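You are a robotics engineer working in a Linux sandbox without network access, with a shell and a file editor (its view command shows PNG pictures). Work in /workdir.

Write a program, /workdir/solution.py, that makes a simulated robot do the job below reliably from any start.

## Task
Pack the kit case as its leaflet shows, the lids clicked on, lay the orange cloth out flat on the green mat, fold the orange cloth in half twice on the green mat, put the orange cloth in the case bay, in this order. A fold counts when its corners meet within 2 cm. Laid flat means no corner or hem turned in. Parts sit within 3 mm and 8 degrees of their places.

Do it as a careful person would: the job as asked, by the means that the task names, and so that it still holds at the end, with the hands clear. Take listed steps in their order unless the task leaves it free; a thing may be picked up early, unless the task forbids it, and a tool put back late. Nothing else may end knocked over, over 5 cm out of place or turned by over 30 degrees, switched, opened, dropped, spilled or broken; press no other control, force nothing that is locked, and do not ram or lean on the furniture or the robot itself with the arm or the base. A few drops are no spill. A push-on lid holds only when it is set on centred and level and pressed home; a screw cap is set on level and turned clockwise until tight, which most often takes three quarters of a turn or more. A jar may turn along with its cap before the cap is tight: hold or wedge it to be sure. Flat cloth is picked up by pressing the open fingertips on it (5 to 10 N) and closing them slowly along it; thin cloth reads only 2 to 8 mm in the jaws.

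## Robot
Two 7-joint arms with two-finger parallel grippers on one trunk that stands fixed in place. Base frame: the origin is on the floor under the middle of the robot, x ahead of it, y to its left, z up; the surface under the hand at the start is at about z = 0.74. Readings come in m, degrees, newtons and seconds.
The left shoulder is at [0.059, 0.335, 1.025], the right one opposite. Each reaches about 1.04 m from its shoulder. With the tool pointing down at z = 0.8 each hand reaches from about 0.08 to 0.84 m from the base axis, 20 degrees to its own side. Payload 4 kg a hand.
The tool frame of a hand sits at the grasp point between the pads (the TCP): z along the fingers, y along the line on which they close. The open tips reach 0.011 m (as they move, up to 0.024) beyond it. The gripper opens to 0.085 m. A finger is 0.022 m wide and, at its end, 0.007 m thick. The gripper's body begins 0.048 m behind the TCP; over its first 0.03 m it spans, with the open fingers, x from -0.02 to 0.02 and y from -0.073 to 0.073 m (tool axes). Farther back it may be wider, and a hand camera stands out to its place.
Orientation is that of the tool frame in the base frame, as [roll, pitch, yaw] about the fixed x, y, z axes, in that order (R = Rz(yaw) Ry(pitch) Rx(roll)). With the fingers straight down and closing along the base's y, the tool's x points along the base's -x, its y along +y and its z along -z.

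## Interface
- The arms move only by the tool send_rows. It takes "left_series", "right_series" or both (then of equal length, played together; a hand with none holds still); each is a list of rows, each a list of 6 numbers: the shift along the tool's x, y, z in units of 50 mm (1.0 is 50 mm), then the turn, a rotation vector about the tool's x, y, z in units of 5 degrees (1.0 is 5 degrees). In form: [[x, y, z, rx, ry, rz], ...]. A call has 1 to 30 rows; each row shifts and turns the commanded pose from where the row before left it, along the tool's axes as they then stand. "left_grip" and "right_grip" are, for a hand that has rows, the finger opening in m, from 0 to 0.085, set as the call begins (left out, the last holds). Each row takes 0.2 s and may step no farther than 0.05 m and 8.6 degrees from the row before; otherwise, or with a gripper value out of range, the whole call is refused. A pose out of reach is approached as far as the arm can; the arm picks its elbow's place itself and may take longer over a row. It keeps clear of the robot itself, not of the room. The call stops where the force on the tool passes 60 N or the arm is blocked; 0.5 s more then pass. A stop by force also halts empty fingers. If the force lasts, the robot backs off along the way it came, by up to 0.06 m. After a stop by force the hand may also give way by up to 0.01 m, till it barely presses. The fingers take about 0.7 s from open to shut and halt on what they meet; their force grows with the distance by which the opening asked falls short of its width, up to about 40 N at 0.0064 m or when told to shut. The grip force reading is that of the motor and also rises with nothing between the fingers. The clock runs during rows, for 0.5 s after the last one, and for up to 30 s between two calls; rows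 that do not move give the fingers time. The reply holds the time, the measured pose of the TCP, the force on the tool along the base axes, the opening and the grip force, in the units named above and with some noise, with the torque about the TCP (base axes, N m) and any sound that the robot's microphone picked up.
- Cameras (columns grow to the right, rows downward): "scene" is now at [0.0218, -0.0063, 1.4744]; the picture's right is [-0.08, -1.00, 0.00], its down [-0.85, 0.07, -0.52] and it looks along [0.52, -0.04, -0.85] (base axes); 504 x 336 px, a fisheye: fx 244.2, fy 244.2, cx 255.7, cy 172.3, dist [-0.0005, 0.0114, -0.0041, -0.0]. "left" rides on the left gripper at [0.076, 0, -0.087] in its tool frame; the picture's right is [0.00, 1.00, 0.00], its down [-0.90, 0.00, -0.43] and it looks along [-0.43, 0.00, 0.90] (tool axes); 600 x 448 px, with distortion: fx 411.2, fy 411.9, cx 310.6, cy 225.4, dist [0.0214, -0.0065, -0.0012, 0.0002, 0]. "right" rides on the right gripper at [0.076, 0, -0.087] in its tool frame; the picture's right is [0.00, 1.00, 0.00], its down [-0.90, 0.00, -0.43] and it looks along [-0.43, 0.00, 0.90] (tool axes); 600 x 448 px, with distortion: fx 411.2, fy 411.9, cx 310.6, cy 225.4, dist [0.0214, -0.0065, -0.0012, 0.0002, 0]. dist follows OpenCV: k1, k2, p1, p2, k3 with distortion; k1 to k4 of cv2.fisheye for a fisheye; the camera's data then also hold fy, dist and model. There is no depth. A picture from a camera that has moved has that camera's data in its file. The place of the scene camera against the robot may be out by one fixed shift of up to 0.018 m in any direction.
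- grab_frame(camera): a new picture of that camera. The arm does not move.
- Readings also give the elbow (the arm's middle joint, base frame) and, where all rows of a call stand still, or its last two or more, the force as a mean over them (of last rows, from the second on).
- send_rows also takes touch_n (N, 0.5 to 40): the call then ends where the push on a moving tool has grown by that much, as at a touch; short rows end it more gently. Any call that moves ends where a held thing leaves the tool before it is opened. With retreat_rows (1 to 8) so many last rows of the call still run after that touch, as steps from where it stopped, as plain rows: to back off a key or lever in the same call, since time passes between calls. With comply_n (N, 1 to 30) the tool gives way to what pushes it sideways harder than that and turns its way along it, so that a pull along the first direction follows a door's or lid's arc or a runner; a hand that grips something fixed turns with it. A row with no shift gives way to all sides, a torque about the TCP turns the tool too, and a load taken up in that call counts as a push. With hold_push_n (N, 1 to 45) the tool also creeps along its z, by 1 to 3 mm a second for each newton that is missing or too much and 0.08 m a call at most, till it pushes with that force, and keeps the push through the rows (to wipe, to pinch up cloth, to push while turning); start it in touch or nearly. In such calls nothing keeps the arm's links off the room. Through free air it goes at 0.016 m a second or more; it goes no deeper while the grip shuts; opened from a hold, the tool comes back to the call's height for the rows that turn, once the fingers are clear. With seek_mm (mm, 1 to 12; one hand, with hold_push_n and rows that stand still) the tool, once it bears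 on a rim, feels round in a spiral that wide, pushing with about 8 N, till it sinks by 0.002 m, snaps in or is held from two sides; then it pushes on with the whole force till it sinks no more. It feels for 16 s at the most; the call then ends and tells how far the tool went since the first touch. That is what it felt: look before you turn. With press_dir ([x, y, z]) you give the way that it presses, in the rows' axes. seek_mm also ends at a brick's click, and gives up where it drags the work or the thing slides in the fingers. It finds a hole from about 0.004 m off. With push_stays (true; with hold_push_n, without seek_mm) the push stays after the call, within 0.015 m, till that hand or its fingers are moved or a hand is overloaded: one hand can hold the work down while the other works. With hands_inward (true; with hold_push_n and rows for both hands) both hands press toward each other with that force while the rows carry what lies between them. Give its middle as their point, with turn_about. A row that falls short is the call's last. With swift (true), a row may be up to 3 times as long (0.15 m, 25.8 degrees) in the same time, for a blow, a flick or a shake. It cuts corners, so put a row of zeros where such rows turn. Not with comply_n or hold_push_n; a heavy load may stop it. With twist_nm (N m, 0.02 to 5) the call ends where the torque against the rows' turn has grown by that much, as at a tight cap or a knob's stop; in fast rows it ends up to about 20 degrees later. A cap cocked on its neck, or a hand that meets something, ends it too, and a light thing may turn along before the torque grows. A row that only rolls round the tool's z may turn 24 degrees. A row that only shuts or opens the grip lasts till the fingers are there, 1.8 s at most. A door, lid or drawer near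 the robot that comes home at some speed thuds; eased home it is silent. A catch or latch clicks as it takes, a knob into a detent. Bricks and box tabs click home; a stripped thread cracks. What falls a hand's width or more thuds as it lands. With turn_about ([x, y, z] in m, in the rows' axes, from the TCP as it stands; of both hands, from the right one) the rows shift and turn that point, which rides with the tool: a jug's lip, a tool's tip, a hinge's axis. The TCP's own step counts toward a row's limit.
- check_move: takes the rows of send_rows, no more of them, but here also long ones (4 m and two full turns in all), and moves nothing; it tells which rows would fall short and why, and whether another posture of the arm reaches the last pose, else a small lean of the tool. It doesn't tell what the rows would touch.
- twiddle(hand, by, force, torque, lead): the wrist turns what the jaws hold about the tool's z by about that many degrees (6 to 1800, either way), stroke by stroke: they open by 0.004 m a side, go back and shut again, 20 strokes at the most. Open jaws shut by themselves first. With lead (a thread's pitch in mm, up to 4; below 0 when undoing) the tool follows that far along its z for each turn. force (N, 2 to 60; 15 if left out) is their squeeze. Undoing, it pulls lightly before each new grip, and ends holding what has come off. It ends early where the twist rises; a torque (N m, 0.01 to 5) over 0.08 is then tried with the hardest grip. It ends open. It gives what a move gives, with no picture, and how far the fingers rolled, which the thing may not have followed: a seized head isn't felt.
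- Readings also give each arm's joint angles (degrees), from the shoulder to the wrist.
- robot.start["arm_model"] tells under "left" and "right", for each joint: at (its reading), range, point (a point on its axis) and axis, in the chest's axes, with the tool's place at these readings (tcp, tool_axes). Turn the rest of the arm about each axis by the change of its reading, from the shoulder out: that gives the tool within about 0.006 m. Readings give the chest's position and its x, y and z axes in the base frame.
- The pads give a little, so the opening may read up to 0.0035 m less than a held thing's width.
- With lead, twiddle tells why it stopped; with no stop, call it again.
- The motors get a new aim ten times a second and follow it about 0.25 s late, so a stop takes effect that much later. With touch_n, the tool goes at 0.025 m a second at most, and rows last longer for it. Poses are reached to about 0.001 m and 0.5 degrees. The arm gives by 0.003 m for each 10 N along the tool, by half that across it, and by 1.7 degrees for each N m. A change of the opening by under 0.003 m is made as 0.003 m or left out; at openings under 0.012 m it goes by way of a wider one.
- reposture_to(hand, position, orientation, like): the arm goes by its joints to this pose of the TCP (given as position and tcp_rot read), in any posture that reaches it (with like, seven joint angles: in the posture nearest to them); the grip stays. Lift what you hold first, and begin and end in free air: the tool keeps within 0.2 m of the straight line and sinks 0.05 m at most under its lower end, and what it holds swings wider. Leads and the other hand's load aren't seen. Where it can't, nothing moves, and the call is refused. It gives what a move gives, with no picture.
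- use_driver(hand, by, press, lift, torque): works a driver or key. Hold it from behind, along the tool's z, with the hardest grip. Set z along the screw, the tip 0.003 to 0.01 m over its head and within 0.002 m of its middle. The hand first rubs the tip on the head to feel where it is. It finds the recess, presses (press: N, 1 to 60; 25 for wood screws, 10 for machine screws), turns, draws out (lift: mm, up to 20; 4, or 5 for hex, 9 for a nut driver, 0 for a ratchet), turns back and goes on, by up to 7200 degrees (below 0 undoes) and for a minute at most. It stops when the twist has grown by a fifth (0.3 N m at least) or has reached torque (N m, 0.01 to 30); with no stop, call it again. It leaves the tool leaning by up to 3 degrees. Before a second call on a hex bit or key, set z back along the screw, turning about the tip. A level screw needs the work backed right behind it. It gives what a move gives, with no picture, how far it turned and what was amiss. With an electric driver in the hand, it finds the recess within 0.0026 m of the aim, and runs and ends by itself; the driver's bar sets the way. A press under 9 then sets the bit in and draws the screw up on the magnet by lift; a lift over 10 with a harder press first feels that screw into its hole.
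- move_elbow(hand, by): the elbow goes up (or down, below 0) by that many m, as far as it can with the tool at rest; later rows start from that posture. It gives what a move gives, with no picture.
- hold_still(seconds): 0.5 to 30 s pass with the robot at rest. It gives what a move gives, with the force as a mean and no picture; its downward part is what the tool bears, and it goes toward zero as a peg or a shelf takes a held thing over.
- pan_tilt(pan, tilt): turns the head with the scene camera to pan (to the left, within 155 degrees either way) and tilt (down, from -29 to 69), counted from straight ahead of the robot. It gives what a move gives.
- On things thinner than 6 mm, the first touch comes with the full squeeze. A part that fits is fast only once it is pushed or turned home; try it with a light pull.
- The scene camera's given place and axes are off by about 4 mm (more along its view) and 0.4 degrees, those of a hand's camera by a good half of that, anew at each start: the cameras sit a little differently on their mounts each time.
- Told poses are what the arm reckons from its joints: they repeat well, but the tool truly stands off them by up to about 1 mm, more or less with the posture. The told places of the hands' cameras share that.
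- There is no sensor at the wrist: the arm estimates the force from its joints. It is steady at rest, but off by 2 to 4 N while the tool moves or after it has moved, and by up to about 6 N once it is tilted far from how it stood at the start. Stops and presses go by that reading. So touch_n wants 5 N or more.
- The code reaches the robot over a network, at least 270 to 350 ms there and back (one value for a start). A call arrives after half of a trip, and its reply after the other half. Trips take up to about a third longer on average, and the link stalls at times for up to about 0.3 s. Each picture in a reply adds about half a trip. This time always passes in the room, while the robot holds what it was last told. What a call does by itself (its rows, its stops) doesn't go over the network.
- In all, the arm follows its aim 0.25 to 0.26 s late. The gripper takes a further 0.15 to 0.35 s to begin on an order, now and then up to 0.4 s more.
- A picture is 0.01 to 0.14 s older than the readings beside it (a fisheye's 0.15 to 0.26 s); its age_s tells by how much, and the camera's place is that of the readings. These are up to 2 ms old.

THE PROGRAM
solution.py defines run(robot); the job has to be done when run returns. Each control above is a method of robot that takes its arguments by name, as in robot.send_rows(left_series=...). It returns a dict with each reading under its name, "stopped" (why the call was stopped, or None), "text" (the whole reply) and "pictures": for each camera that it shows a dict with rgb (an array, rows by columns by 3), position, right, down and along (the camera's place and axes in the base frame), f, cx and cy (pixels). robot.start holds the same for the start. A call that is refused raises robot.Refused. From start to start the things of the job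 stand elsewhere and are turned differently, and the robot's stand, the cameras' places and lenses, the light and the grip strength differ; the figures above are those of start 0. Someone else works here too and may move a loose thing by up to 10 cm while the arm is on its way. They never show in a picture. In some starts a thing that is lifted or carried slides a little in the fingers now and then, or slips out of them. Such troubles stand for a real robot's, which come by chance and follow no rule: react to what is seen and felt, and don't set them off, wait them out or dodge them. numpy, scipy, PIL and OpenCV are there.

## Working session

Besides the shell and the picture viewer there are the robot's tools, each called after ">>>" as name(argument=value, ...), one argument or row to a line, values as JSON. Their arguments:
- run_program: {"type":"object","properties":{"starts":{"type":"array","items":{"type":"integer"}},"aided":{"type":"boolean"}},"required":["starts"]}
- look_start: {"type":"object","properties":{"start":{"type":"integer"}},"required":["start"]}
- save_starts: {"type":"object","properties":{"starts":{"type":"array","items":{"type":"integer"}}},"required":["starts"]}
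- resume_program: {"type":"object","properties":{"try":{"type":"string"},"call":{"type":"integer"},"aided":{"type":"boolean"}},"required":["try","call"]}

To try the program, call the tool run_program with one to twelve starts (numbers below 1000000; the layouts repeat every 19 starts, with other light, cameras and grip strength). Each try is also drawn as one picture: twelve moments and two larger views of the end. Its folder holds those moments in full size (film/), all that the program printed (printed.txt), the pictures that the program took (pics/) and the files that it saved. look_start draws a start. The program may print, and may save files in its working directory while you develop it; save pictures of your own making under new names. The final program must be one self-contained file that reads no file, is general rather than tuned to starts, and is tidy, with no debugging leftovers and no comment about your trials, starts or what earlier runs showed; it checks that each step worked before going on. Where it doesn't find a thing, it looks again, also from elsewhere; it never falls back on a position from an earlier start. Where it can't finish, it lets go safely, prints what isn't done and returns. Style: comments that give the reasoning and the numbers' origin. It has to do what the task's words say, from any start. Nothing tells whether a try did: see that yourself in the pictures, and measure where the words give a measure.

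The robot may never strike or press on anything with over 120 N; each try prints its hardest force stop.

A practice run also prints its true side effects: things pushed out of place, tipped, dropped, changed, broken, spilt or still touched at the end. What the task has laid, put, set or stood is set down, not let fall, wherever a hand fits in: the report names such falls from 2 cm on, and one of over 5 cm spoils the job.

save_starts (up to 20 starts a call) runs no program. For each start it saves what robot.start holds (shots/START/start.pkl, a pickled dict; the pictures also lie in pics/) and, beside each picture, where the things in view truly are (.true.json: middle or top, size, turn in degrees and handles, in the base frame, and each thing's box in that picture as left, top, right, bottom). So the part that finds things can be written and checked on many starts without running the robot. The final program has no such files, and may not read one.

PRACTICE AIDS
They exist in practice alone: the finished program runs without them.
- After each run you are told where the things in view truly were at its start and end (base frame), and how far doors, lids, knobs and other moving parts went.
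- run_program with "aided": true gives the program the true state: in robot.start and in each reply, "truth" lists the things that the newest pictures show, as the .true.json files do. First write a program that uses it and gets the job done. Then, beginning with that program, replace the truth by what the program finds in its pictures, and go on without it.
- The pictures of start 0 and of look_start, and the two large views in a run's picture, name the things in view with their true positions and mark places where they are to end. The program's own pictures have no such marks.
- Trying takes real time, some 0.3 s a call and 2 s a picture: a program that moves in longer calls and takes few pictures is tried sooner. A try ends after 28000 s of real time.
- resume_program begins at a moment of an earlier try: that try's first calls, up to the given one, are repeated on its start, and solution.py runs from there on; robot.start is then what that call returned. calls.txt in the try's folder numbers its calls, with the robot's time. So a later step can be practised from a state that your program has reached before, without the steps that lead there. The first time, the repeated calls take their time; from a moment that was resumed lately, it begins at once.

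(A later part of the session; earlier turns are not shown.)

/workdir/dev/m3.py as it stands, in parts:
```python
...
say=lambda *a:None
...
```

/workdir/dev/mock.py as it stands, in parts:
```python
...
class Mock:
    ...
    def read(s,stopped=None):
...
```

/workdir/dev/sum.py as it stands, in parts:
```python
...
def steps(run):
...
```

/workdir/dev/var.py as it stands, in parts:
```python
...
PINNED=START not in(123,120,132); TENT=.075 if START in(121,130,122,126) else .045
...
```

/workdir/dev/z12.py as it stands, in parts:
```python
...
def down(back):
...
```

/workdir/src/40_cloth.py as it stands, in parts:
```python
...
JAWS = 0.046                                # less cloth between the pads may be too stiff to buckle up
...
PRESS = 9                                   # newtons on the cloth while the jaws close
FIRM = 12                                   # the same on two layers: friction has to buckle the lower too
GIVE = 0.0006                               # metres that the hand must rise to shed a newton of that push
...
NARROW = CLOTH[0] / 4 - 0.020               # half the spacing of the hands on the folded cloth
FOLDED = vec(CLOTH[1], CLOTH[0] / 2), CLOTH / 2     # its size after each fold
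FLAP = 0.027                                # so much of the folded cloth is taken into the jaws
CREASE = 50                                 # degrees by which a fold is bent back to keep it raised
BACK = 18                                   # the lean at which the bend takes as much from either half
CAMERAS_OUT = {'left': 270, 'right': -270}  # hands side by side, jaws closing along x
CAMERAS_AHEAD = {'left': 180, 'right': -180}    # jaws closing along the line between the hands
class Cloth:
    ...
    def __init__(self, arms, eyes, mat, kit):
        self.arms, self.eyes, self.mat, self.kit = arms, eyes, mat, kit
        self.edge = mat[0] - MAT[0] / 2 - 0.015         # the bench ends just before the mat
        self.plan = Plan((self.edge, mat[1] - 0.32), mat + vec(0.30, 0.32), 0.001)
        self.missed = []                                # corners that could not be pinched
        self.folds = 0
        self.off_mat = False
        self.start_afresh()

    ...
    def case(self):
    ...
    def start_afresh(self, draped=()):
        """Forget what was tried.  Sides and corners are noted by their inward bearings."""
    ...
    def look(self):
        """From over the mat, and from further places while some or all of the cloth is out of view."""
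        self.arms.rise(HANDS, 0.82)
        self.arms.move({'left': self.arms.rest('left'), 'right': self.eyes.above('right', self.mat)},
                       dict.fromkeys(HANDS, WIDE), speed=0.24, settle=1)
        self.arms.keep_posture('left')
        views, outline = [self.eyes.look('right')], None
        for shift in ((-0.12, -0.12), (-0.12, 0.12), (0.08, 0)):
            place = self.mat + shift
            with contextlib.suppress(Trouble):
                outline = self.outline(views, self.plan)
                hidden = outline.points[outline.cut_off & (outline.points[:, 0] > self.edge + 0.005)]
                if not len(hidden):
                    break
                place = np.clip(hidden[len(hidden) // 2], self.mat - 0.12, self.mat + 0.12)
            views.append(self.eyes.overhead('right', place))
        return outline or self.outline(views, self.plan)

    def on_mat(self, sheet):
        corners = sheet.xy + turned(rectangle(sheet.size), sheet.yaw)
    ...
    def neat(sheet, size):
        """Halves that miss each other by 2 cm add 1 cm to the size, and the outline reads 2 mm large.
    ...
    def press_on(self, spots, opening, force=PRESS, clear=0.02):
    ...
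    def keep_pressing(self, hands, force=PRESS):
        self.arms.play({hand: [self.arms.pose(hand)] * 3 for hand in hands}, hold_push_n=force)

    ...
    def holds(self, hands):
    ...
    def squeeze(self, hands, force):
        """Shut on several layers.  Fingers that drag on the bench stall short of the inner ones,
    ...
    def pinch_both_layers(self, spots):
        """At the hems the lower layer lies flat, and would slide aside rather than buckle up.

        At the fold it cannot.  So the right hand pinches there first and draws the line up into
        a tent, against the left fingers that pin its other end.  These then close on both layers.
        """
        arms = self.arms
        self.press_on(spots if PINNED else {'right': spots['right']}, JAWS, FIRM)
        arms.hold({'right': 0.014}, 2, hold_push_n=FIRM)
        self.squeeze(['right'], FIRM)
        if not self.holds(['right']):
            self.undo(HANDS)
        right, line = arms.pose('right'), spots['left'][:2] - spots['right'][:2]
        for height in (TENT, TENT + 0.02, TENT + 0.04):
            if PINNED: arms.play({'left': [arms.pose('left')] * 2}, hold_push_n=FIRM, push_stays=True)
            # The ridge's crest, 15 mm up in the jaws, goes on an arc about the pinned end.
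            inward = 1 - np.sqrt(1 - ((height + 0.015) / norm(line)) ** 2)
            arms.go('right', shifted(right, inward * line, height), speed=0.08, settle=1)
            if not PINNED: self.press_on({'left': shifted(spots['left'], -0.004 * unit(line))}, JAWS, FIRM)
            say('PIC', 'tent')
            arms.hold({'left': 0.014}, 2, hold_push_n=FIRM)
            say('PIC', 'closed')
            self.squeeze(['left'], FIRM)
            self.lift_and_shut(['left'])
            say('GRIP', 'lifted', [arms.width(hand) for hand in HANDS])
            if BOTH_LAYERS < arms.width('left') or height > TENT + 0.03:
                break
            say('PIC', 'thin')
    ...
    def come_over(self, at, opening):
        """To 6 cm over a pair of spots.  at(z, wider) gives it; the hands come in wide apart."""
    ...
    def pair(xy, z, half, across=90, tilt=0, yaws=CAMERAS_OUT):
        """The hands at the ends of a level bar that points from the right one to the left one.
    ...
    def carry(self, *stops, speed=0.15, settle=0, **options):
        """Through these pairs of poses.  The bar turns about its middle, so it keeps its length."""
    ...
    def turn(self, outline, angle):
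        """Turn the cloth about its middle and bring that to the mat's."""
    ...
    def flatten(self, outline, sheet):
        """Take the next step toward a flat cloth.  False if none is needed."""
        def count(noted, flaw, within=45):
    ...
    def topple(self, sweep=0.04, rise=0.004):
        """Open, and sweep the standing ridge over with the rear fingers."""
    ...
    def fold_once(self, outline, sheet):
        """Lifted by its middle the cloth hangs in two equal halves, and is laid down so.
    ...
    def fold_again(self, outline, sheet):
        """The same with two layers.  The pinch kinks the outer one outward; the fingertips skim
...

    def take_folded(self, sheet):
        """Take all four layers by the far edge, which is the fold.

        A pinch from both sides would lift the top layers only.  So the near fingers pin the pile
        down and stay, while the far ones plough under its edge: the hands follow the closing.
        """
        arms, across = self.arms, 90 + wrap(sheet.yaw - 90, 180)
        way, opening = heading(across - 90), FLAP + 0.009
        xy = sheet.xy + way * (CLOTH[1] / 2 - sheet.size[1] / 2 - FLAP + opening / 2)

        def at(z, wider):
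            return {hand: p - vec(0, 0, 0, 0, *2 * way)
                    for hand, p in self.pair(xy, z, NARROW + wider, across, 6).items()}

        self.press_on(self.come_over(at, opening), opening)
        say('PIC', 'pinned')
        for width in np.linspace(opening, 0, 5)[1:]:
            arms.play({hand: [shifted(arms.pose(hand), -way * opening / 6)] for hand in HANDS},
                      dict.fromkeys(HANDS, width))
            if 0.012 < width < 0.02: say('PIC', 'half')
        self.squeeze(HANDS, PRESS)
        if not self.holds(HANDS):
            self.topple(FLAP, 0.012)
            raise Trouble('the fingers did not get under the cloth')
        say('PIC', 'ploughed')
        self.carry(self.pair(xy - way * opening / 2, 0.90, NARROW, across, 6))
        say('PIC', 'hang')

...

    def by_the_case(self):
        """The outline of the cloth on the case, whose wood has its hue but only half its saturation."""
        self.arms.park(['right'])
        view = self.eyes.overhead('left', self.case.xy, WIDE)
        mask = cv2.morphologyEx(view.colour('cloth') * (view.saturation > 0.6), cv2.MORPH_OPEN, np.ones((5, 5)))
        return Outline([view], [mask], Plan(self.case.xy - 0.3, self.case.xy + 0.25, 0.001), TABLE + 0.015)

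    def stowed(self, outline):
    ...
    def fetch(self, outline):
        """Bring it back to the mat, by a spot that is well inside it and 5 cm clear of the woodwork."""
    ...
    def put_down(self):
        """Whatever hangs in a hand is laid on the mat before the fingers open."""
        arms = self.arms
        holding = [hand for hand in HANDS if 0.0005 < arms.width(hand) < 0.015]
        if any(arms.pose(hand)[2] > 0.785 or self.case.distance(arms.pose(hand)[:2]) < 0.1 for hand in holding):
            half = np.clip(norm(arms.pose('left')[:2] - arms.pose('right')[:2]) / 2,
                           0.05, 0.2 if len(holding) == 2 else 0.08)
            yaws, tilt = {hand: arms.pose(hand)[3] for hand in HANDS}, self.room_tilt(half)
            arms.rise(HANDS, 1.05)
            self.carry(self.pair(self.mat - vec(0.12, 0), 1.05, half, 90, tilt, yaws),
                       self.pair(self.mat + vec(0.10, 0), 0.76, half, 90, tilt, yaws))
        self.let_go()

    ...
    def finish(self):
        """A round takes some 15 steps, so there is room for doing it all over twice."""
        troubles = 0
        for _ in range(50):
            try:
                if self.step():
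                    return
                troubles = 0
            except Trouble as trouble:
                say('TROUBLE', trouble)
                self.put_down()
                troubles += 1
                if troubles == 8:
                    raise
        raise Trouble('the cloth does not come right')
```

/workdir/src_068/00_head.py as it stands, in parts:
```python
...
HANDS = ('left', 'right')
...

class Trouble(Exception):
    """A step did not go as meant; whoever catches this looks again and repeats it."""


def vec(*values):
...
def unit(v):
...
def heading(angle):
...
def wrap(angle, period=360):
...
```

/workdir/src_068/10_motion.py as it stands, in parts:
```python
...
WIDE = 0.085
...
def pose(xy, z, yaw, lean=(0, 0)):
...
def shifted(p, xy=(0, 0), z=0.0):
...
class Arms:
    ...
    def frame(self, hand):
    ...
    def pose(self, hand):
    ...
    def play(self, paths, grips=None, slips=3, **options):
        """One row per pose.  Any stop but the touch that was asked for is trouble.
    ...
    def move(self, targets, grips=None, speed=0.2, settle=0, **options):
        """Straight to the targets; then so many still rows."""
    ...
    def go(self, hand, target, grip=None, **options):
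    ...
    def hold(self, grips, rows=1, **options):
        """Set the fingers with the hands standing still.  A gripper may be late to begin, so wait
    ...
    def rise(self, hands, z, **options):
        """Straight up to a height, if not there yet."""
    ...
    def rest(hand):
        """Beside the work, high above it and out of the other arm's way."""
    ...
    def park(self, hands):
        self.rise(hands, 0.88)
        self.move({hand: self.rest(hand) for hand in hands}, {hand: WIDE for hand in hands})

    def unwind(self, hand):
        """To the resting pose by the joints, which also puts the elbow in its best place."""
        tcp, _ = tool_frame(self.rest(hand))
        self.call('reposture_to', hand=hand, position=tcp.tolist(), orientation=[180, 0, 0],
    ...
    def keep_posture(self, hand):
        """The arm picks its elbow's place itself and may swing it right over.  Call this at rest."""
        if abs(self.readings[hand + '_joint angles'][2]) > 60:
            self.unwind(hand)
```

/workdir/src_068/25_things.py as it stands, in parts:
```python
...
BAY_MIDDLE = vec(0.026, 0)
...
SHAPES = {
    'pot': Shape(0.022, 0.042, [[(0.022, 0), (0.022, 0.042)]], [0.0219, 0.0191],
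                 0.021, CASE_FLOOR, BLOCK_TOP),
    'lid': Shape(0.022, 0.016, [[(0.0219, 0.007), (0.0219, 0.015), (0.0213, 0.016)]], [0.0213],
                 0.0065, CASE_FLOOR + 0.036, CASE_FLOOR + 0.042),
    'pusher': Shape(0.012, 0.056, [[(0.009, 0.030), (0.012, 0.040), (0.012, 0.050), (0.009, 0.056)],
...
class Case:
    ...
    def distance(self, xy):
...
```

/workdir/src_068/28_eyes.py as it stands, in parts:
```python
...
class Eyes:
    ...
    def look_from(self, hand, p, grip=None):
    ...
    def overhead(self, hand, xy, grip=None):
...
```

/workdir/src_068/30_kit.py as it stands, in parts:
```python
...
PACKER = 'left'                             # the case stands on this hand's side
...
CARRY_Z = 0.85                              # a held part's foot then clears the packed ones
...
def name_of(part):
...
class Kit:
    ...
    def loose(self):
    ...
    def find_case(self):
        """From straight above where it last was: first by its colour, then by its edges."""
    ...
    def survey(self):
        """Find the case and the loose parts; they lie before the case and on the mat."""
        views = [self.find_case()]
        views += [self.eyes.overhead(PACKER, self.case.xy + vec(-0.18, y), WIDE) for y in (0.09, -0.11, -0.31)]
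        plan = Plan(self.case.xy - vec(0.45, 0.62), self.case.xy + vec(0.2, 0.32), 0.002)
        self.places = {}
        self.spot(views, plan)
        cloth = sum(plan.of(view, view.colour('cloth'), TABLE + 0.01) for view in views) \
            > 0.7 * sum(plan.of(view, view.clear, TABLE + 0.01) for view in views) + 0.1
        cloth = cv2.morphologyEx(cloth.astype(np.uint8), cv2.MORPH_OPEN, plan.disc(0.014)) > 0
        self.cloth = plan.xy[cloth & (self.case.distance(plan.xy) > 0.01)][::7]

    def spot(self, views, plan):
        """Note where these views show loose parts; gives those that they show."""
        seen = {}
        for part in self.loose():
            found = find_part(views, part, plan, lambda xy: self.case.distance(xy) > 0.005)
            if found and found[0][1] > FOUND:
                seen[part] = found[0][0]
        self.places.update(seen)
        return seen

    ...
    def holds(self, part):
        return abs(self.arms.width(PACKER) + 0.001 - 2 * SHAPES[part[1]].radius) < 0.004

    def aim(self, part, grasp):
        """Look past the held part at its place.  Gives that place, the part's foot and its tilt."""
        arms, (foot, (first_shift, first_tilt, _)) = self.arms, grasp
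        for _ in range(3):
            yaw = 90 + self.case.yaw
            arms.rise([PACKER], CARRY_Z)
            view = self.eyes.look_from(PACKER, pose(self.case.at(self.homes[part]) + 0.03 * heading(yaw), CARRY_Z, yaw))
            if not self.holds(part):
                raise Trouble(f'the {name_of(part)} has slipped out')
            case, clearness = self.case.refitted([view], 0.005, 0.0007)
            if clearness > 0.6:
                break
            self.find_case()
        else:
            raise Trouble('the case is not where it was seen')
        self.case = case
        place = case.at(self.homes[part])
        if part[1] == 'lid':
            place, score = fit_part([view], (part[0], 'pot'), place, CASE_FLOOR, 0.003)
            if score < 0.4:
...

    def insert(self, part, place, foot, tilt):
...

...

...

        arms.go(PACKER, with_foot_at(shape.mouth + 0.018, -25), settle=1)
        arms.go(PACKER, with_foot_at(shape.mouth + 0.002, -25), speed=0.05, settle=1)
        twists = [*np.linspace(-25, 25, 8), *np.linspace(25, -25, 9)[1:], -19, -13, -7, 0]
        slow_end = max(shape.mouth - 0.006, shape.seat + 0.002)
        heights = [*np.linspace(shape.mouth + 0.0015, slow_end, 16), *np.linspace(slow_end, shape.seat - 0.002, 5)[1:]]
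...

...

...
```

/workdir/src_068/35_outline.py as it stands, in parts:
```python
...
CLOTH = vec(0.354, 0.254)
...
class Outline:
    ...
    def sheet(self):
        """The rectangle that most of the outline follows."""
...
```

```bash
cd /workdir; cat src/25_things.py src/35_outline.py
```

```text
# ---------------------------------------------------------------------------------- the kit's things
# The case, in its own frame: a tray with 6 mm walls and, along its front, a block with the wells.

CASE = vec(0.236, 0.240)
CASE_FLOOR = TABLE + 0.006
BLOCK_TOP = TABLE + 0.022
WALL_TOP = TABLE + 0.030
BLOCK_BACK = -0.060
WELLS = [vec(-0.089, 0.084), vec(-0.089, 0.024), vec(-0.089, -0.036)]
HOLE = vec(-0.089, -0.090)
BAY_MIDDLE = vec(0.026, 0)
BAY = vec(0.172, 0.228)
LEAFLET_ORDER = ('red', 'yellow', 'blue')   # the pots from left to right

# The parts are turned shapes.  hulls: convex lengths from the top down, as (radius, height).
# rings: edges on the top.  grip: the fingertips' height over the foot.  seat: the foot's height
# once packed.  mouth: the height of the opening that it goes into.
Shape = namedtuple('Shape', 'radius height hulls rings grip seat mouth')
SHAPES = {
    'pot': Shape(0.022, 0.042, [[(0.022, 0), (0.022, 0.042)]], [0.0219, 0.0191],
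                 0.021, CASE_FLOOR, BLOCK_TOP),
    'lid': Shape(0.022, 0.016, [[(0.0219, 0.007), (0.0219, 0.015), (0.0213, 0.016)]], [0.0213],
                 0.0065, CASE_FLOOR + 0.036, CASE_FLOOR + 0.042),
    'pusher': Shape(0.012, 0.056, [[(0.009, 0.030), (0.012, 0.040), (0.012, 0.050), (0.009, 0.056)],
                                   [(0.0088, 0), (0.0088, 0.030)]], [0.009],
                    0.032, CASE_FLOOR, BLOCK_TOP)}


class Case:
    def __init__(self, xy, yaw):
        self.xy, self.yaw = xy, yaw

    def at(self, local):
        return self.xy + turned(local, self.yaw)

    def local(self, xy):
        return turned(xy - self.xy, -self.yaw)

    def distance(self, xy):
        return norm(np.maximum(abs(self.local(xy)) - CASE / 2, 0))

    def covers(self, view):
        """The case's part of a picture, with a margin; its wood is much like the cloth in colour."""
        box = np.concatenate([at_height(strokes(self.at(rectangle(CASE + 0.012)))[:, 0], z)
                              for z in (TABLE, WALL_TOP)])
        hull = cv2.convexHull(view.pixels(box).round().astype(np.int32))
        return cv2.fillConvexPoly(0 * view.clear, hull, 1) > 0

    def edges(self):
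        """The block's top, both edges of each well's chamfer and both of the walls' top."""
        x, y = CASE / 2
        loops = [at_height([(-x, -y), (BLOCK_BACK, -y), (BLOCK_BACK, y), (-x, y)], BLOCK_TOP),
                 at_height([(BLOCK_BACK, -y), (x, -y), (x, y), (BLOCK_BACK, y),
                            (BLOCK_BACK, y - 0.006), (x - 0.006, y - 0.006),
                            (x - 0.006, 0.006 - y), (BLOCK_BACK, 0.006 - y)], WALL_TOP)]
        for middle, radius in [*((well, 0.0226) for well in WELLS), (HOLE, 0.0094)]:
            loops += [at_height(middle + circle(radius + wider), BLOCK_TOP - 0.0015 + wider)
                      for wider in (0, 0.0015)]
        lines = np.concatenate([strokes(loop) for loop in loops])
        return at_height(self.at(lines[..., :2]), lines[..., 2])

    def refitted(self, views, span, step):
        """The case as these views show it, and how clearly.  It turns about its middle well."""
        pivot, lines = self.at(WELLS[1]), self.edges()

        def moved(points, values):
            return at_height(pivot + values[:2] + turned(points[..., :2] - pivot, values[2]), points[..., 2])

        sights = []
        for view in views:
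            covered = cv2.dilate(sum(view.colour(name) for name in LEAFLET_ORDER), np.ones((7, 7)))
            sights.append((view, lines[view.sample(covered, view.pixels(lines.mean(1))[None])[0] < 0.5]))
        degrees = np.degrees(1 / 0.15)          # per metre of shift at the case's far end
        values, clearness = fit_edges(sights, moved, [span, span, span * degrees],
                                      [step, step, step * degrees])
        return Case(moved(at_height(self.xy, 0), values)[:2], self.yaw + values[2]), clearness

    def colour_order(self, view):
        """The colour tags on the front, under the wells; they repeat the leaflet's picture."""
        patch = np.stack(np.meshgrid(np.linspace(-0.012, 0.012, 9), np.linspace(0.006, 0.016, 5)), -1)
        shares = {}
        for index, well in enumerate(WELLS):
            front = np.stack([0 * patch[..., 0] - CASE[0] / 2, well[1] + patch[..., 0]], -1)
            pixels = view.pixels(at_height(self.at(front), TABLE + patch[..., 1]))
            for name in LEAFLET_ORDER:
                shares[index, name] = view.sample(view.colour(name), pixels).mean()
        order = max(itertools.permutations(LEAFLET_ORDER),
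                    key=lambda order: sum(shares[entry] for entry in enumerate(order)))
        return order if min(shares[entry] for entry in enumerate(order)) > 0.3 else LEAFLET_ORDER


def part_edges(view, shape, foot, axes=np.eye(3)):
    """The edges that a part shows to a view: the rings on its top and its outline."""
    def ring(radius, height):
        return foot + at_height(circle(radius), height) @ axes.T

    lines = [strokes(ring(radius, shape.height)) for radius in shape.rings]
    nearer = []
    for hull in shape.hulls:
        points = np.concatenate([ring(*entry) for entry in hull])
        pixels = view.pixels(points).astype(np.float32)
        order = cv2.convexHull(pixels, returnPoints=False)[:, 0]
        outline = strokes(points[order])
        lines.append(outline[[all(cv2.pointPolygonTest(cover, tuple(pixel), False) < 0 for cover in nearer)
                              for pixel in view.pixels(outline.mean(1))]])
        nearer.append(pixels[order])
    return np.concatenate(lines)


def likeness(view, part, xy, z):
    """0 to 1: is the top of the part's colour, set off from what is round it, and open or shut?

    A lid's face is even to within a tenth; inside a pot's rim the light falls off by a fifth
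    or more.
    """
    colour, kind = part
    shape = SHAPES[kind]

    def ring(image, radius, depth=0.0):
        points = at_height(xy + circle(radius), z + shape.height - depth)
        return view.sample(image, view.pixels(points[shown])[None])[0]

    shown = view.sees(at_height(xy + circle(shape.radius), z + shape.height))
    if not shown.any():
        return 0.0
    filled = ring(view.colour(colour), shape.radius - 0.003, 0.002).mean()
    spilt = ring(view.colour(colour), shape.radius + 0.004, 0.006).mean()
    score = min(filled / 0.8, 1) * min((1 - spilt) / 0.4, 1)
    if kind == 'pusher':
        return score if z == TABLE else 1.0     # in the case it is brown on brown
    face = np.array([ring(view.value, radius) for radius in (0.005, 0.011, 0.0172)]) + 0.001
    dark, bright = np.percentile(face, [10, 90])
    under_rim = np.median(face[2] / (ring(view.value, 0.0208) + 0.001))
    shut = (np.clip((dark / bright - 0.82) / 0.08, 0, 1) + np.clip((under_rim - 0.9) / 0.07, 0, 1)) / 2
    return score * (0.4 + 0.6 * (shut if kind == 'lid' else 1 - shut))


def fit_standing(views, kind, xy, z, span):
    """Where near xy a part stands on the level z, and how clear its edges are."""
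    for reach in (span, 0.002):
        sights = [(view, part_edges(view, SHAPES[kind], at_height(xy, z))) for view in views]
        shift, clearness = fit_edges(sights, lambda points, shift: points + at_height(shift, 0),
                                     [reach, reach], [0.001, 0.001])
        xy = xy + shift
    return xy, clearness


def fit_part(views, part, xy, z=TABLE, span=0.012):
    """The same from the views that show its top, with a score of about 0.8 if it is that part."""
    shape = SHAPES[part[1]]
    top = at_height(xy + circle(shape.radius, 12), z + shape.height)
    views = [view for view in views if view.sees(top).mean() > 0.8]
    if not views:
        return xy, 0.0
    xy, clearness = fit_standing(views, part[1], xy, z, span)
    return xy, clearness * np.mean([likeness(view, part, xy, z) for view in views])


def fit_held(view, kind, fingertips, axes):
    """How a part sits in the jaws: its foot's shift in the tool's axes, and its tilt.

    The jaws centre it along y, so it can only slide along x and z and turn about y.
    """
    shape = SHAPES[kind]
    upright = axes @ FINGERS_DOWN
    foot = fingertips - upright[:, 2] * shape.grip
    middle = foot + upright[:, 2] * (shape.grip + shape.height) / 2

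    def moved(points, values):
        turn = Rotation.from_rotvec(axes[:, 1] * values[3], degrees=True).as_matrix()
        return middle + (points - middle) @ turn.T + axes @ values[:3]

    values, clearness = fit_edges([(view, part_edges(view, shape, foot, upright))], moved,
                                  [0.009, 0.001, 0.013, 12], [0.0008, 0.001, 0.001, 3])
    return (moved(foot, values) - foot) @ axes, values[3], clearness


def find_part(views, part, plan, allowed):
    """The places where a part may be, best first, each with its score."""
    colour, kind = part
    shape = SHAPES[kind]
    z = TABLE + shape.height - 0.004
    disc = plan.disc(shape.radius - 0.003).astype(np.float32)
    band = plan.disc(shape.radius + 0.014).astype(np.float32)
    patch, seen = 0, 0
    for view in views:
        mask = plan.of(view, view.colour(colour), z)
        inner, whole = (cv2.filter2D(mask, -1, kernel) for kernel in (disc, band))
        patch = patch + inner / disc.sum() - (whole - inner) / (band.sum() - disc.sum())
        seen = seen + plan.of(view, view.clear, z)
    patch = np.where(allowed(plan.xy), patch / np.maximum(seen, 1), 0)
    found = []
    for _ in range(4):
        xy, value = plan.best(patch)
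        if value < 0.2:
            break
        found.append(fit_part(views, part, xy))
        patch[norm(plan.xy - xy) < 0.03] = 0
    return sorted(found, key=lambda entry: -entry[1])


# ---------------------------------------------------------------------------------- the cloth's outline

CLOTH = vec(0.354, 0.254)

# inward: the bearing of the corner's bisector.  index: its place along the outline.
Corner = namedtuple('Corner', 'xy inward score index')
Flaw = namedtuple('Flaw', 'xy inward missing')
# yaw: that of the long side.  flaw: how far the outline and the rectangle are apart at the worst.
Sheet = namedtuple('Sheet', 'xy yaw size flaw')


class Outline:
    """The cloth from above, as a closed line with a point every millimetre."""

    def __init__(self, views, masks, plan, z=TABLE):
        # Each spot is taken from the camera most nearly above it: folds stand up from the bench.
        seen = np.array([plan.of(view, view.clear, z) > 0.99 for view in views])
        nearest = np.argmin([norm(plan.xy - view.origin[:2]) for view in views] + 9.0 * ~seen, 0)
        share = np.choose(nearest, [plan.of(view, mask, z) for view, mask in zip(views, masks)])
        self.shade = np.choose(nearest, [plan.of(view, np.log(view.value + 0.02), z) for view in views])
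        mask = cv2.morphologyEx((share > 0.5).astype(np.uint8), cv2.MORPH_CLOSE, plan.disc(0.002))
        contours = cv2.findContours(mask, cv2.RETR_EXTERNAL, cv2.CHAIN_APPROX_NONE)[0]
        contour = max(contours, key=cv2.contourArea, default=None)
        self.area = 0 if contour is None else cv2.contourArea(contour) * plan.step ** 2
        if self.area < 0.025 ** 2:
            raise Trouble('the cloth is not in view')
        self.plan, self.mask = plan, cv2.drawContours(0 * mask, [contour], 0, 1, -1)
        self.middle = plan.xy[self.mask > 0].mean(0)
        line = gaussian_filter1d(plan.place(contour[:, 0]), 0.001 / plan.step, axis=0, mode='wrap')
        run = np.cumsum(norm(line - np.roll(line, 1, 0)))
        self.points = np.stack([np.interp(np.arange(0, run[-1], 0.001), run, values, period=run[-1])
                                for values in line.T], 1)
        well_seen = cv2.erode(seen.any(0).astype(np.uint8), plan.disc(0.003), borderValue=0)
        self.cut_off = self.at(well_seen, self.points) < 0.5

    def at(self, image, points):
        return View.sample(image, self.plan.cell(points).reshape(1, -1, 2)).reshape(points.shape[:-1])

    def stretch(self, first, last):
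        count = len(self.points)
        return self.points[(first + np.arange((last - first) % count + 1)) % count]

    def corners(self):
        """Points where two straight hems meet, best first.

        A fold also makes a point in the outline, but mostly a blunt one with curved sides, shaded
        where it stands up.  The cloth's own corners are square, sharp and evenly lit.
        """
        before, after = (np.roll(self.points, shift, 0) - self.points for shift in (14, -14))
        pointed = (before * after).sum(1) / (norm(before) * norm(after) + 1e-9)
        pointed[self.at(self.mask, self.points + (before + after) / 4) < 0.5] = -1
        peaks = (pointed == maximum_filter1d(pointed, 21, mode='wrap')) & (pointed > -0.75)
        found = []
        for index in np.flatnonzero(peaks & ~maximum_filter1d(self.cut_off, 21, mode='wrap')):
            tip, middles, ways, wobble = self.points[index], [], [], 0
            for hem in (self.stretch(index - 22, index - 4), self.stretch(index + 4, index + 22)):
                _, spread, axes = np.linalg.svd(hem - hem.mean(0))
                middles.append(hem.mean(0))
                ways.append(axes[0] * np.sign(axes[0] @ (hem.mean(0) - tip)))
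                wobble += spread[1] / np.sqrt(len(hem)) / 2
            angle, inward = abs(wrap(bearing(ways[0]) - bearing(ways[1]))), bearing(ways[0] + ways[1])
            runs = np.linalg.lstsq(np.stack([ways[0], -ways[1]], 1), middles[1] - middles[0], rcond=None)[0]
            meeting = middles[0] + runs[0] * ways[0]
            blunt = norm(self.stretch(index - 6, index + 6) - meeting).min()
            fan = heading(inward + np.linspace(-0.33, 0.33, 7) * angle).T
            uneven = self.at(self.shade, tip + np.linspace(0.006, 0.028, 8)[:, None, None] * fan).std()
            misses = vec((angle - 88) / 22, wobble / 0.0005, max(blunt - 0.0015, 0) / 0.002, uneven / 0.06)
            found.append(Corner(meeting if blunt < 0.004 else tip, inward, 4 / (4 + misses @ misses), index))
        return sorted(found, key=lambda corner: -corner.score)

    def between(self, a, b):
        """The shorter way along the outline between two corners: x along its chord, y inward."""
        line = min(self.stretch(a.index, b.index), self.stretch(b.index, a.index), key=len)
        return turned(line - line[0], -bearing(line[-1] - line[0]))

    def chord(self, xy, way):
        """Where the line through xy keeps 25 mm inside the outline: the middle and half length."""
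        steps = np.arange(-0.2, 0.2, 0.002)
        inner = cv2.erode(self.mask, self.plan.disc(0.025))
        inside = steps[self.at(inner, xy + steps[:, None] * heading(way)) > 0.5]
        if not len(inside):
            raise Trouble('the cloth has no room for the fingers')
        return (inside[0] + inside[-1]) / 2, (inside[-1] - inside[0]) / 2

    def crossings(self, xy, way):
        """How far along that way the line through xy enters and leaves, over the width of open jaws."""
        along, aside = turned(self.points - xy, -way).T
        return [np.median(along[(abs(aside) < 0.025) & (side * along > 0)]) for side in (-1, 1)]

    def flaws(self, sheet):
        """How much may be turned in at each of the sheet's sides, and at each of its corners."""
        sides, corners = [], []
        for quarter in range(4):
            inward, size = sheet.yaw + 90 * quarter, np.roll(sheet.size, quarter)
            line = sheet.xy + turned(np.linspace(*rectangle(size)[[0, 3]], 51), inward)
            gaps = norm(line[:, None] - self.points).min(1)
            sides.append(Flaw(line[25], wrap(inward), max(gaps[6:-6].max(), CLOTH[quarter % 2] - size[0])))
            corners.append(Flaw(line[0], wrap(inward + 45), gaps[0]))
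        return sides, corners

    def halving_line(self, sheet, along):
        """A point and the bearing of the line midway between the two ends that lie along that way.

        The cloth keeps a slight shear, so that line is not always square to its sides.
        """
        x, y = turned(self.points - sheet.xy, -along).T
        ends = abs(y) < 0.8 * abs(y).max()
        slope, offset = np.mean([np.polyfit(y[end], x[end], 1) for end in (ends & (x > 0), ends & (x < 0))], 0)
        return sheet.xy + offset * heading(along), along + 90 - np.degrees(np.arctan(slope))

    def sheet(self):
        """The rectangle that most of the outline follows."""
        def outside(values):
            return (abs(turned(self.points - values[:2], -values[2])) - values[3:] / 2).max(1)

        middle, size, yaw = cv2.minAreaRect(self.points.astype(np.float32))
        values = least_squares(outside, [*middle, yaw, *size], loss='soft_l1', f_scale=0.001,
                               x_scale=[1, 1, 400, 1, 1]).x
        xy, yaw, size = values[:2], values[2], values[3:]
        gaps = norm(xy + turned(rectangle(size), yaw)[:, None] - self.points).min(1)
        flaw = max(abs(outside(values)).max(), gaps.max())
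        if size[1] > size[0]:
            yaw, size = yaw + 90, size[::-1]
        return Sheet(xy, wrap(yaw, 180), size, flaw)
```

```bash
cd /workdir; cp -r src src_070; python - <<'E'
import re
def sub(f,a,b,n=1):
    s=open(f).read(); assert s.count(a)>=1,(f,a); assert n!=1 or s.count(a)==1,(f,a,s.count(a)); open(f,'w').write(s.replace(a,b))
M='src/10_motion.py'; K='src/30_kit.py'; C='src/40_cloth.py'; H='src/00_head.py'
sub(M,'''        self.move({hand: self.rest(hand) for hand in hands}, {hand: WIDE for hand in hands})
''','''        self.move({hand: self.rest(hand) for hand in hands}, {hand: WIDE for hand in hands})
        for hand in hands:
            with contextlib.suppress(Trouble):
                self.unwind(hand)
''')
sub(M,'''        """The arm picks its elbow's place itself and may swing it right over.  Call this at rest."""
        if abs(self.readings[hand + '_joint angles'][2]) > 60:
            self.unwind(hand)
''','''        """The arm picks its elbow's place itself, and its two shoulder rolls may swing right round.

        It then stands less true than it was calibrated, and is soon at a joint's end.
        """
        angles = self.readings[hand + '_joint angles']
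        if abs(angles[0]) > 70 or abs(angles[2]) > 60:
            self.park([hand])
''')
sub(K,'''        views = [self.find_case()]
''','''        self.arms.keep_posture(PACKER)
        views = [self.find_case()]
''')
sub(K,'''        return abs(self.arms.width(PACKER) + 0.001 - 2 * SHAPES[part[1]].radius) < 0.004
''','''        return abs(self.arms.width(PACKER) + 0.001 - 2 * SHAPES[part[1]].radius) < 0.004

    def check_hold(self, part):
        if not self.holds(part):
            raise Trouble(f'the {name_of(part)} has slipped out')
''')
sub(K,'''            view = self.eyes.look_from(PACKER, pose(self.case.at(self.homes[part]) + 0.03 * heading(yaw), CARRY_Z, yaw))
            if not self.holds(part):
                raise Trouble(f'the {name_of(part)} has slipped out')
''','''            beside = self.case.at(self.homes[part]) + 0.03 * heading(yaw)
            view = self.eyes.look_from(PACKER, pose(beside, CARRY_Z, yaw))
            self.check_hold(part)
''')
sub(K,'''speed=0.05, settle=1)
        twists''','''speed=0.05, settle=1)
        self.check_hold(part)
        twists''')
sub(K,'''        for part in self.loose():
            for _ in range(3):''','''        for part in self.loose():
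            for _ in range(5):''')
sub(C,'''        self.arms.keep_posture('left')
        views, outline = [self.eyes.look('right')], None
''','''        views, outline = [self.eyes.look('right')], None
''')
sub(C,'''            views.append(self.eyes.overhead('right', place))
''','''            views.append(self.eyes.overhead('right', place))
        for hand in HANDS:
            self.arms.keep_posture(hand)
''')
sub(C,"self.press_on(spots if PINNED else {'right': spots['right']}, JAWS, FIRM)","self.press_on(spots, JAWS, FIRM)")
sub(C,"            if PINNED: arms.play(","            arms.play(")
sub(C,"""            if not PINNED: self.press_on({'left': shifted(spots['left'], -0.004 * unit(line))}, JAWS, FIRM)
""","")
s=open(C).read()
a=s.index('    def take_folded'); b=s.index('    def by_the_case')
s=s[:a]+'''    def work_far_finger(self, hands, widths, follow):
        """Set these openings in turn.  The hands follow, so that the near fingers hardly move.

        A follow of 1 keeps those quite still.  What is over that drags the pile along, and then
        the other hand goes with it.
        """
        arms = self.arms
        for before, width in itertools.pairwise(widths):
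            paths = {}
            for hand in HANDS:
                across = arms.frame(hand)[1][:, 1]
                shift = across * np.sign(across[0]) * (width - before) / 2 * (follow - (hand not in hands))
                paths[hand] = [shifted(arms.pose(hand), shift[:2], shift[2])]
            arms.play(paths, dict.fromkeys(hands, width))

    def plough(self, hand):
        """The near finger pins the pile down; the far one ploughs under its edge and bends that up."""
        widths = np.linspace(FLAP + 0.009, 0, 5)
        self.work_far_finger([hand], widths[:3], 4 / 3)
        say('PIC', 'half') if hand == 'left' else 0
        if UNPIN and hand == 'left':
            self.arms.go(hand, shifted(self.arms.pose(hand), z=GIVE * PRESS + 0.0025), speed=0.02, settle=1, slips=0)
            self.work_far_finger([hand], widths[2:], 0.9)
            self.arms.hold({hand: 0}, 2)
            say('GRIP', self.arms.width(hand))
            return
        self.work_far_finger([hand], widths[2:], 4 / 3)
        self.squeeze([hand], PRESS)

    def unbend(self, hands):
        """The plough's reverse.  With the pile pinned, its layers cannot slip as the edge comes down."""
        self.keep_pressing(hands)
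        self.work_far_finger(hands, np.linspace(0.005, FLAP + 0.009, 4), 0.8)

    def take_folded(self, sheet):
        """Take all four layers by the far edge, which is the fold; a pinch would lift the top ones only.

        The right hand goes first, for there the first fold ties the layers together.  It lifts
        the edge, so that at the loose hems the other finger passes under it.
        """
        arms, across = self.arms, 90 + wrap(sheet.yaw - 90, 180)
        way, opening = heading(across - 90), FLAP + 0.009
        xy = sheet.xy + way * (CLOTH[1] / 2 - sheet.size[1] / 2 - FLAP + opening / 2)

        def at(z, wider):
            # A lean of 2 degrees keeps the far fingers low, while the near ones ride on the pile.
            return {hand: p - vec(0, 0, 0, 0, *2 * way)
                    for hand, p in self.pair(xy, z, NARROW + wider, across, 6).items()}

        self.press_on(self.come_over(at, opening), opening)
        say('PIC', 'pinned')
        self.plough('right')
        say('PIC', 'right')
        for again in (True, True, False):
            arms.go('right', shifted(arms.pose('right'), -0.012 * way, 0.015), speed=0.04, settle=1)
            self.keep_pressing(['left'])
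            say('PIC', 'raised')
            self.plough('left')
            if arms.width('left') < ARCHED or not again:
                break
            say('PIC', 'arched')
            self.unbend(['left'])
        if not self.holds(HANDS):
            self.topple(FLAP, 0.012)
            raise Trouble('the fingers did not get under the cloth')
        say('PIC', 'ploughed')
        self.carry(self.pair(xy - way * opening / 2, 0.90, NARROW, across, 6))
        say('PIC', 'hang')

    def stow(self, sheet):
        """Draw the folded cloth in over the lids.  Only its hem brushes them, which sets it trailing."""
        def at(x, z):
            return self.pair(self.case.at(vec(x, 0.003)), z, NARROW, 90 + self.case.yaw, 6)

        self.arms.park(['right'])
        self.kit.find_case()
        self.take_folded(sheet)
        self.off_mat = True
        self.carry(at(-0.145, 0.90))
        self.check_hold(HANDS)
        self.carry(at(-0.135, 0.862), at(-0.085, 0.858), at(-0.05, 0.835), at(-0.02, 0.81), speed=0.1)
        self.carry(at(0.015, 0.78), at(BAY_MIDDLE[0] + CLOTH[1] / 4 - FLAP, 0.757), speed=0.06, settle=1)
        say('PIC', 'down')
        if PRESSED:
            self.unbend(HANDS)
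        else:
            self.arms.hold(dict.fromkeys(HANDS, 0.048), 2)
        say('PIC', 'open')
        self.arms.rise(HANDS, 0.82, speed=0.08)
        say('PIC', 'bay')

'''+s[b:]
s=s.replace('''CREASE = 50 ''','''ARCHED = 0.008                              # four flat layers read 4 to 6.5 mm, an arch of the top one 9
CREASE = 50 ''')
open(C,'w').write(s)
E
sed -n '/    # ---- all of it/,$p' src/40_cloth.py | head -5; cat dev/m3.py
```

```text
    # ---- all of it

    def step(self):
        """Look, and do what comes after what is seen; a step that failed is thereby repeated.

__name__='x'; exec(open('/workdir/dev/mock.py').read())
say=lambda *a:None
mat=vec(*eval(sys.argv[1])); m,c=fake(mat,len(sys.argv)>2); arms=c.arms; PINNED=len(sys.argv)<4
class O:
    halving_line=lambda s,sheet,along:(sheet.xy,along+90); crossings=lambda s,*a:[-.088,.088]
c.fold_once(O(),Sheet(mat-(.03,0),1.,CLOTH,0)); print('f2'); c.fold_again(O(),Sheet(mat-(.03,0),2.,FOLDED[0],0)); print('stow')
c.stow(Sheet(vec(.55,mat[1]+.05),-89,CLOTH/2,0)); print('ok')
```

```bash
cd /workdir; python - <<'E'
def sub(f,a,b,n=1):
    s=open(f).read(); assert s.count(a)==1,(f,a,s.count(a)); open(f,'w').write(s.replace(a,b))
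M='src/10_motion.py'; K='src/30_kit.py'; C='src/40_cloth.py'; H='src/00_head.py'
sub(H,'''class Trouble(Exception):
    """A step did not go as meant; whoever catches this looks again and repeats it."""
''','''class Defeat(Exception):
    """The job cannot be finished."""


class Trouble(Defeat):
    """A step did not go as meant; whoever catches this looks again and repeats it."""
''')
sub('src/90_main.py','''    except Trouble as trouble:
        say('END', trouble)
        print(f'Stopped because {trouble}.''','''    except Defeat as reason:
        say('END', reason)
        print(f'Stopped because {reason}.''')
sub(C,'''            arms.rise(HANDS, 1.05)
''','''            with contextlib.suppress(Trouble):      # an arm at a joint's end can still go back
                arms.rise(HANDS, 1.05)
''')
sub(C,'''        self.folds = 0
        self.off_mat = False
''','''        self.rounds, self.folds, self.off_mat = 1, 0, False
''')
sub(C,'''CAMERAS_OUT = ''','''ROUNDS = 1                                  # how often the folding is begun, at the most
CAMERAS_OUT = ''')
s=open(C).read()
a=s.index('    def step(self)')
s=s[:a]+'''    def start_over(self, reason):
        """A fold cannot be put right in part: pushed layers spring back.  It is spread out again."""
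        self.rounds += self.folds > 0
        if self.rounds > ROUNDS:
            raise Defeat(reason)
        say('STEP', 'redo')
        self.folds = 0
        self.start_afresh([0])

    def step(self):
        """Look, and do what comes after what is seen; a step that failed is thereby repeated.

        True once the cloth lies in the bay.
        """
        if self.off_mat:
            self.off_mat = False
            outline = self.by_the_case()
            if self.folds == 2 and self.stowed(outline):
                return True
            if self.case.distance(outline.middle) < 0.1:
                self.start_over('the cloth does not lie neatly in the bay')
                self.fetch(outline)
        self.off_mat = True                     # stays so if the look fails: then the case is tried
        outline = self.look()
        self.off_mat = False
        sheet = outline.sheet()
        say('SHEET', round(outline.area / CLOTH.prod(), 3), sheet.xy.round(4), round(sheet.yaw, 1), sheet.size.round(4), round(sheet.flaw, 4))
        if self.folds and not (self.on_mat(sheet) and self.neat(sheet, FOLDED[self.folds - 1])):
            self.start_over('the halves of the cloth do not meet')
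        if self.folds == 2:
            self.stow(sheet)
        elif self.folds and abs(sheet.yaw) > 20:
            # Clockwise, which brings the loose corners to the left and the first fold to the right.
            self.turn(outline, -(sheet.yaw % 180) if abs(sheet.yaw) > 70 else -sheet.yaw)
        elif self.folds:
            self.fold_again(outline, sheet)
        elif not self.flatten(outline, sheet):
            self.fold_once(outline, sheet)
        return False

    def finish(self):
        """A round takes up to 20 steps.  Eight troubles in a row mean that nothing is changing."""
        troubles = 0
        for _ in range(10 + 20 * ROUNDS):
            try:
                if self.step():
                    return
                troubles = 0
            except Trouble as trouble:
                say('TROUBLE', trouble)
                with contextlib.suppress(Trouble):
                    self.put_down()
                troubles += 1
                if troubles == 8:
                    raise Defeat(trouble) from trouble
        raise Defeat('the cloth does not come right')
'''
open(C,'w').write(s)
E
cat > dev/var.py <<'E'

MAX_REAL=2500; START=int(_os.getcwd().split('start')[-1])
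UNPIN=START in(130,100,120,128,103,129); PRESSED=START in(130,119,120,122,103,123)
if UNPIN: FLAP=.030
E
cat dev/mock.py | head -60; sed -i 's/PINNED=len(sys.argv)<4/UNPIN=PRESSED=len(sys.argv)<4/' dev/m3.py; python dev/m3.py .535,-.265 v | tail -50 | cut -c1-150
```

```text
exec(open('/workdir/dev/t.py').read())
class FakeKit:
    def __init__(s,case): s.case=case
    def find_case(s): pass
class Mock:
    class Refused(Exception): pass
    def __init__(s,verbose=False):
        s.F={h:tool_frame(Arms.rest(h)) for h in HANDS}; s.w={h:.085 for h in HANDS}; s.t=0; s.n=0; s.start=s.read(); s.verbose=verbose; s.paths=[]; s.span=.35
    def read(s,stopped=None):
        r={'stopped':stopped,'text':'','clock':s.t}
        for h in HANDS:
            r[h+'_position']=s.F[h][0]; r[h+'_tcp_rot']=Rotation.from_matrix(s.F[h][1]).as_euler('xyz',degrees=True); r[h+'_grip_width']=max(s.w[h],.0031); r[h+'_contact_force']=[0,0,0]; r[h+'_finger_force']=0; r[h+'_joint angles']=[0]*7
        return r
    def send_rows(s,**a):
        s.n+=1; stopped=None; N=max(len(a.get(h+'_series',[])) for h in HANDS); assert 1<=N<=30
        for h in HANDS:
            if h+'_grip' in a: s.w[h]=a[h+'_grip']; assert h+'_series' in a
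        for k in range(N):
            for h in HANDS:
                if h+'_series' not in a: continue
                r=np.array(a[h+'_series'][k]); assert norm(r[:3])<=1 and norm(r[3:])*5<=8.6,(h,r)
                p,R=s.F[h]; s.F[h]=(p+R@r[:3]*.05,R@Rotation.from_rotvec(r[3:]*5,degrees=True).as_matrix())
                if 'touch_n' in a and (s.F[h][0]+TIP*s.F[h][1][:,2])[2]<.7415: stopped='as much as was asked'
            if 'touch_n' in a and len([h for h in HANDS if h+'_series' in a])==2 and norm(s.F['left'][0]-s.F['right'][0])>s.span: stopped='as much as was asked'; s.span=.2
            s.t+=.2; s.paths.append(dict(s.F))
            if stopped: break
        s.t+=.85
        return s.read(stopped)
def fake(mat,verbose=True):
    m=Mock(); arms=Arms(m); arms.yaw={h:180.*SIDE[h] for h in HANDS}; eyes=Eyes(arms); eyes.look=lambda c:None
    play=arms.play
    def p(paths,*a,**k):
        r=play(paths,*a,**k)
        if verbose and len(next(iter(paths.values())))>2: print(m.n,round(m.t),len(next(iter(paths.values()))),*[h[0]+' %.3f %.3f %.3f %.0f %.0f %.0f'%tuple(arms.pose(h))+' r%.0f'%yaw_room(h,arms.pose(h)) for h in paths],k or '')
        return r
    arms.play=p
    return m,Cloth(arms,eyes,vec(*mat),FakeKit(Case(vec(*mat)+(.06,.365),0)))
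if __name__=='__main__':
    mat=vec(*eval(sys.argv[1])); m,c=fake(mat); e=c.edge
    cs={'left':Corner(mat+(.03,.06),-60,.9,0),'right':Corner(mat+(.1,-.06),110,.9,0)}
    class O:
        def corners(s): return list(cs.values())
    c.outline=lambda *a:O(); m.span=.23
    O.middle=mat-(.03,0); O.points=O.middle+rectangle(CLOTH); O.chord=lambda s,xy,w:(0.005,.09)
    c.spread(dict(cs)); print('turn'); c.turn(O(),-100); c.turn(O(),100); print('drape'); c.drape(O(),25)
    O.halving_line=lambda s,sheet,along:(sheet.xy,along+90)
    if len(sys.argv)>2:
        S=Sheet(vec(c.edge+.215,mat[1]+.01),1.,CLOTH,0); print('f1'); c.fold_once(O(),S)
        print('f2'); c.fold_again(O(),Sheet(vec(c.edge+.18,mat[1]+.05),bearing(mat)+25,vec(.253,.1755),0)); print('stow'); c.stow(Sheet(vec(c.edge+.15,mat[1]+.06),-89,CLOTH/2,0)); c.put_down()
1 3 12 l 0.502 -0.119 0.890 271 0 0 r33 r 0.508 -0.411 0.890 -269 -0 -0 r91 
2 5 3 l 0.503 -0.154 0.800 271 0 0 r31 r 0.507 -0.376 0.800 -269 -0 -0 r86 
4 8 7 l 0.503 -0.154 0.739 271 0 0 r31 {'touch_n': 5}
5 10 7 r 0.507 -0.376 0.739 -269 -0 -0 r86 {'touch_n': 5}
6 11 3 l 0.503 -0.154 0.739 271 0 0 r31 r 0.507 -0.376 0.739 -269 -0 -0 r86 {'hold_push_n': 9}
13 21 7 l 0.503 -0.154 0.947 271 0 0 r31 r 0.507 -0.376 0.947 -269 -0 -0 r86 
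14 24 10 l 0.250 -0.124 0.932 270 -35 0 r13 r 0.250 -0.346 0.932 -270 -35 0 r83 
15 26 8 l 0.325 -0.124 0.778 270 -35 0 r20 r 0.325 -0.346 0.778 -270 -35 0 r82 
16 28 7 l 0.482 -0.124 0.765 270 -22 0 r33 r 0.482 -0.346 0.765 -270 -35 0 r81 
17 30 3 l 0.497 -0.124 0.755 270 -18 -0 r34 r 0.497 -0.346 0.755 -270 -35 0 r81 
19 33 6 l 0.537 -0.124 0.759 270 -12 -0 r36 r 0.537 -0.346 0.759 -270 -35 0 r81 
f2
21 36 5 l 0.501 -0.158 0.890 272 1 -15 r30 r 0.509 -0.372 0.890 -268 -0 4 r87 
22 38 3 l 0.502 -0.193 0.800 272 1 -15 r28 r 0.508 -0.337 0.800 -268 -0 4 r82 
24 41 6 l 0.502 -0.193 0.740 272 1 -15 r28 {'touch_n': 5}
25 42 6 r 0.508 -0.337 0.740 -268 -0 4 r82 {'touch_n': 5}
26 44 3 l 0.502 -0.193 0.740 272 1 -15 r28 r 0.508 -0.337 0.740 -268 -0 4 r82 {'hold_push_n': 12}
28 47 4 r 0.508 -0.337 0.751 -268 -0 4 r82 {'slips': 0}
34 55 4 r 0.507 -0.324 0.796 -268 -0 4 r81 
36 57 4 l 0.502 -0.193 0.751 272 1 -15 r28 {'slips': 0}
42 66 7 l 0.502 -0.193 0.740 272 1 -15 r28 {'touch_n': 5}
43 67 3 l 0.502 -0.193 0.740 272 1 -15 r28 {'hold_push_n': 9}
44 69 3 l 0.502 -0.193 0.740 272 1 -15 r28 {'hold_push_n': 9}
46 71 3 r 0.507 -0.313 0.816 -268 -0 4 r79 
48 74 4 l 0.502 -0.193 0.752 272 1 -15 r28 {'slips': 0}
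54 83 7 l 0.502 -0.193 0.741 272 1 -15 r28 {'touch_n': 5}
55 84 3 l 0.502 -0.193 0.741 272 1 -15 r28 {'hold_push_n': 9}
56 85 3 l 0.502 -0.193 0.741 272 1 -15 r28 {'hold_push_n': 9}
58 88 3 r 0.506 -0.297 0.836 -268 -0 4 r77 
60 91 4 l 0.502 -0.193 0.752 272 1 -15 r28 {'slips': 0}
66 99 5 l 0.502 -0.193 0.897 272 1 -15 r28 r 0.508 -0.337 0.897 -268 -0 4 r82 
67 102 10 l 0.230 -0.143 0.882 270 -18 -15 r10 r 0.230 -0.287 0.882 -270 -18 4 r64 
68 104 8 l 0.270 -0.143 0.749 270 -18 -15 r14 r 0.270 -0.287 0.749 -270 -18 4 r67 
70 111 25 l 0.600 -0.143 0.749 270 -10 -15 r39 r 0.600 -0.287 0.749 -270 -18 4 r75 
71 113 3 l 0.600 -0.143 0.749 270 -10 -15 r39 r 0.600 -0.287 0.749 -270 -18 4 r75 
72 117 19 l 0.597 -0.143 0.755 270 50 -15 r38 r 0.597 -0.287 0.755 -270 50 4 r75 
73 119 7 l 0.600 -0.143 0.753 270 0 -15 r39 r 0.600 -0.287 0.753 -270 0 4 r75 
74 121 4 l 0.606 -0.143 0.757 270 -0 -15 r39 r 0.606 -0.287 0.757 -270 0 4 r75 
75 123 3 l 0.606 -0.143 0.790 270 -0 -15 r39 r 0.606 -0.287 0.790 -270 0 4 r75 
stow
76 124 3 r 0.606 -0.287 0.880 -270 0 4 r75 
77 127 12 r 0.400 -0.400 1.000 -180 0 0 r159 Traceback (most recent call last):
  File "/workdir/dev/m3.py", line 7, in <module>
    c.stow(Sheet(vec(.55,mat[1]+.05),-89,CLOTH/2,0)); print('ok')
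    ~~~~~~^^^^^^^^^^^^^^^^^^^^^^^^^^^^^^^^^^^^^^^^^^
  File "src", line 1720, in stow
  File "src", line 249, in park
  File "src", line 254, in unwind
  File "src", line 157, in call
AttributeError: 'Mock' object has no attribute 'reposture_to'
```

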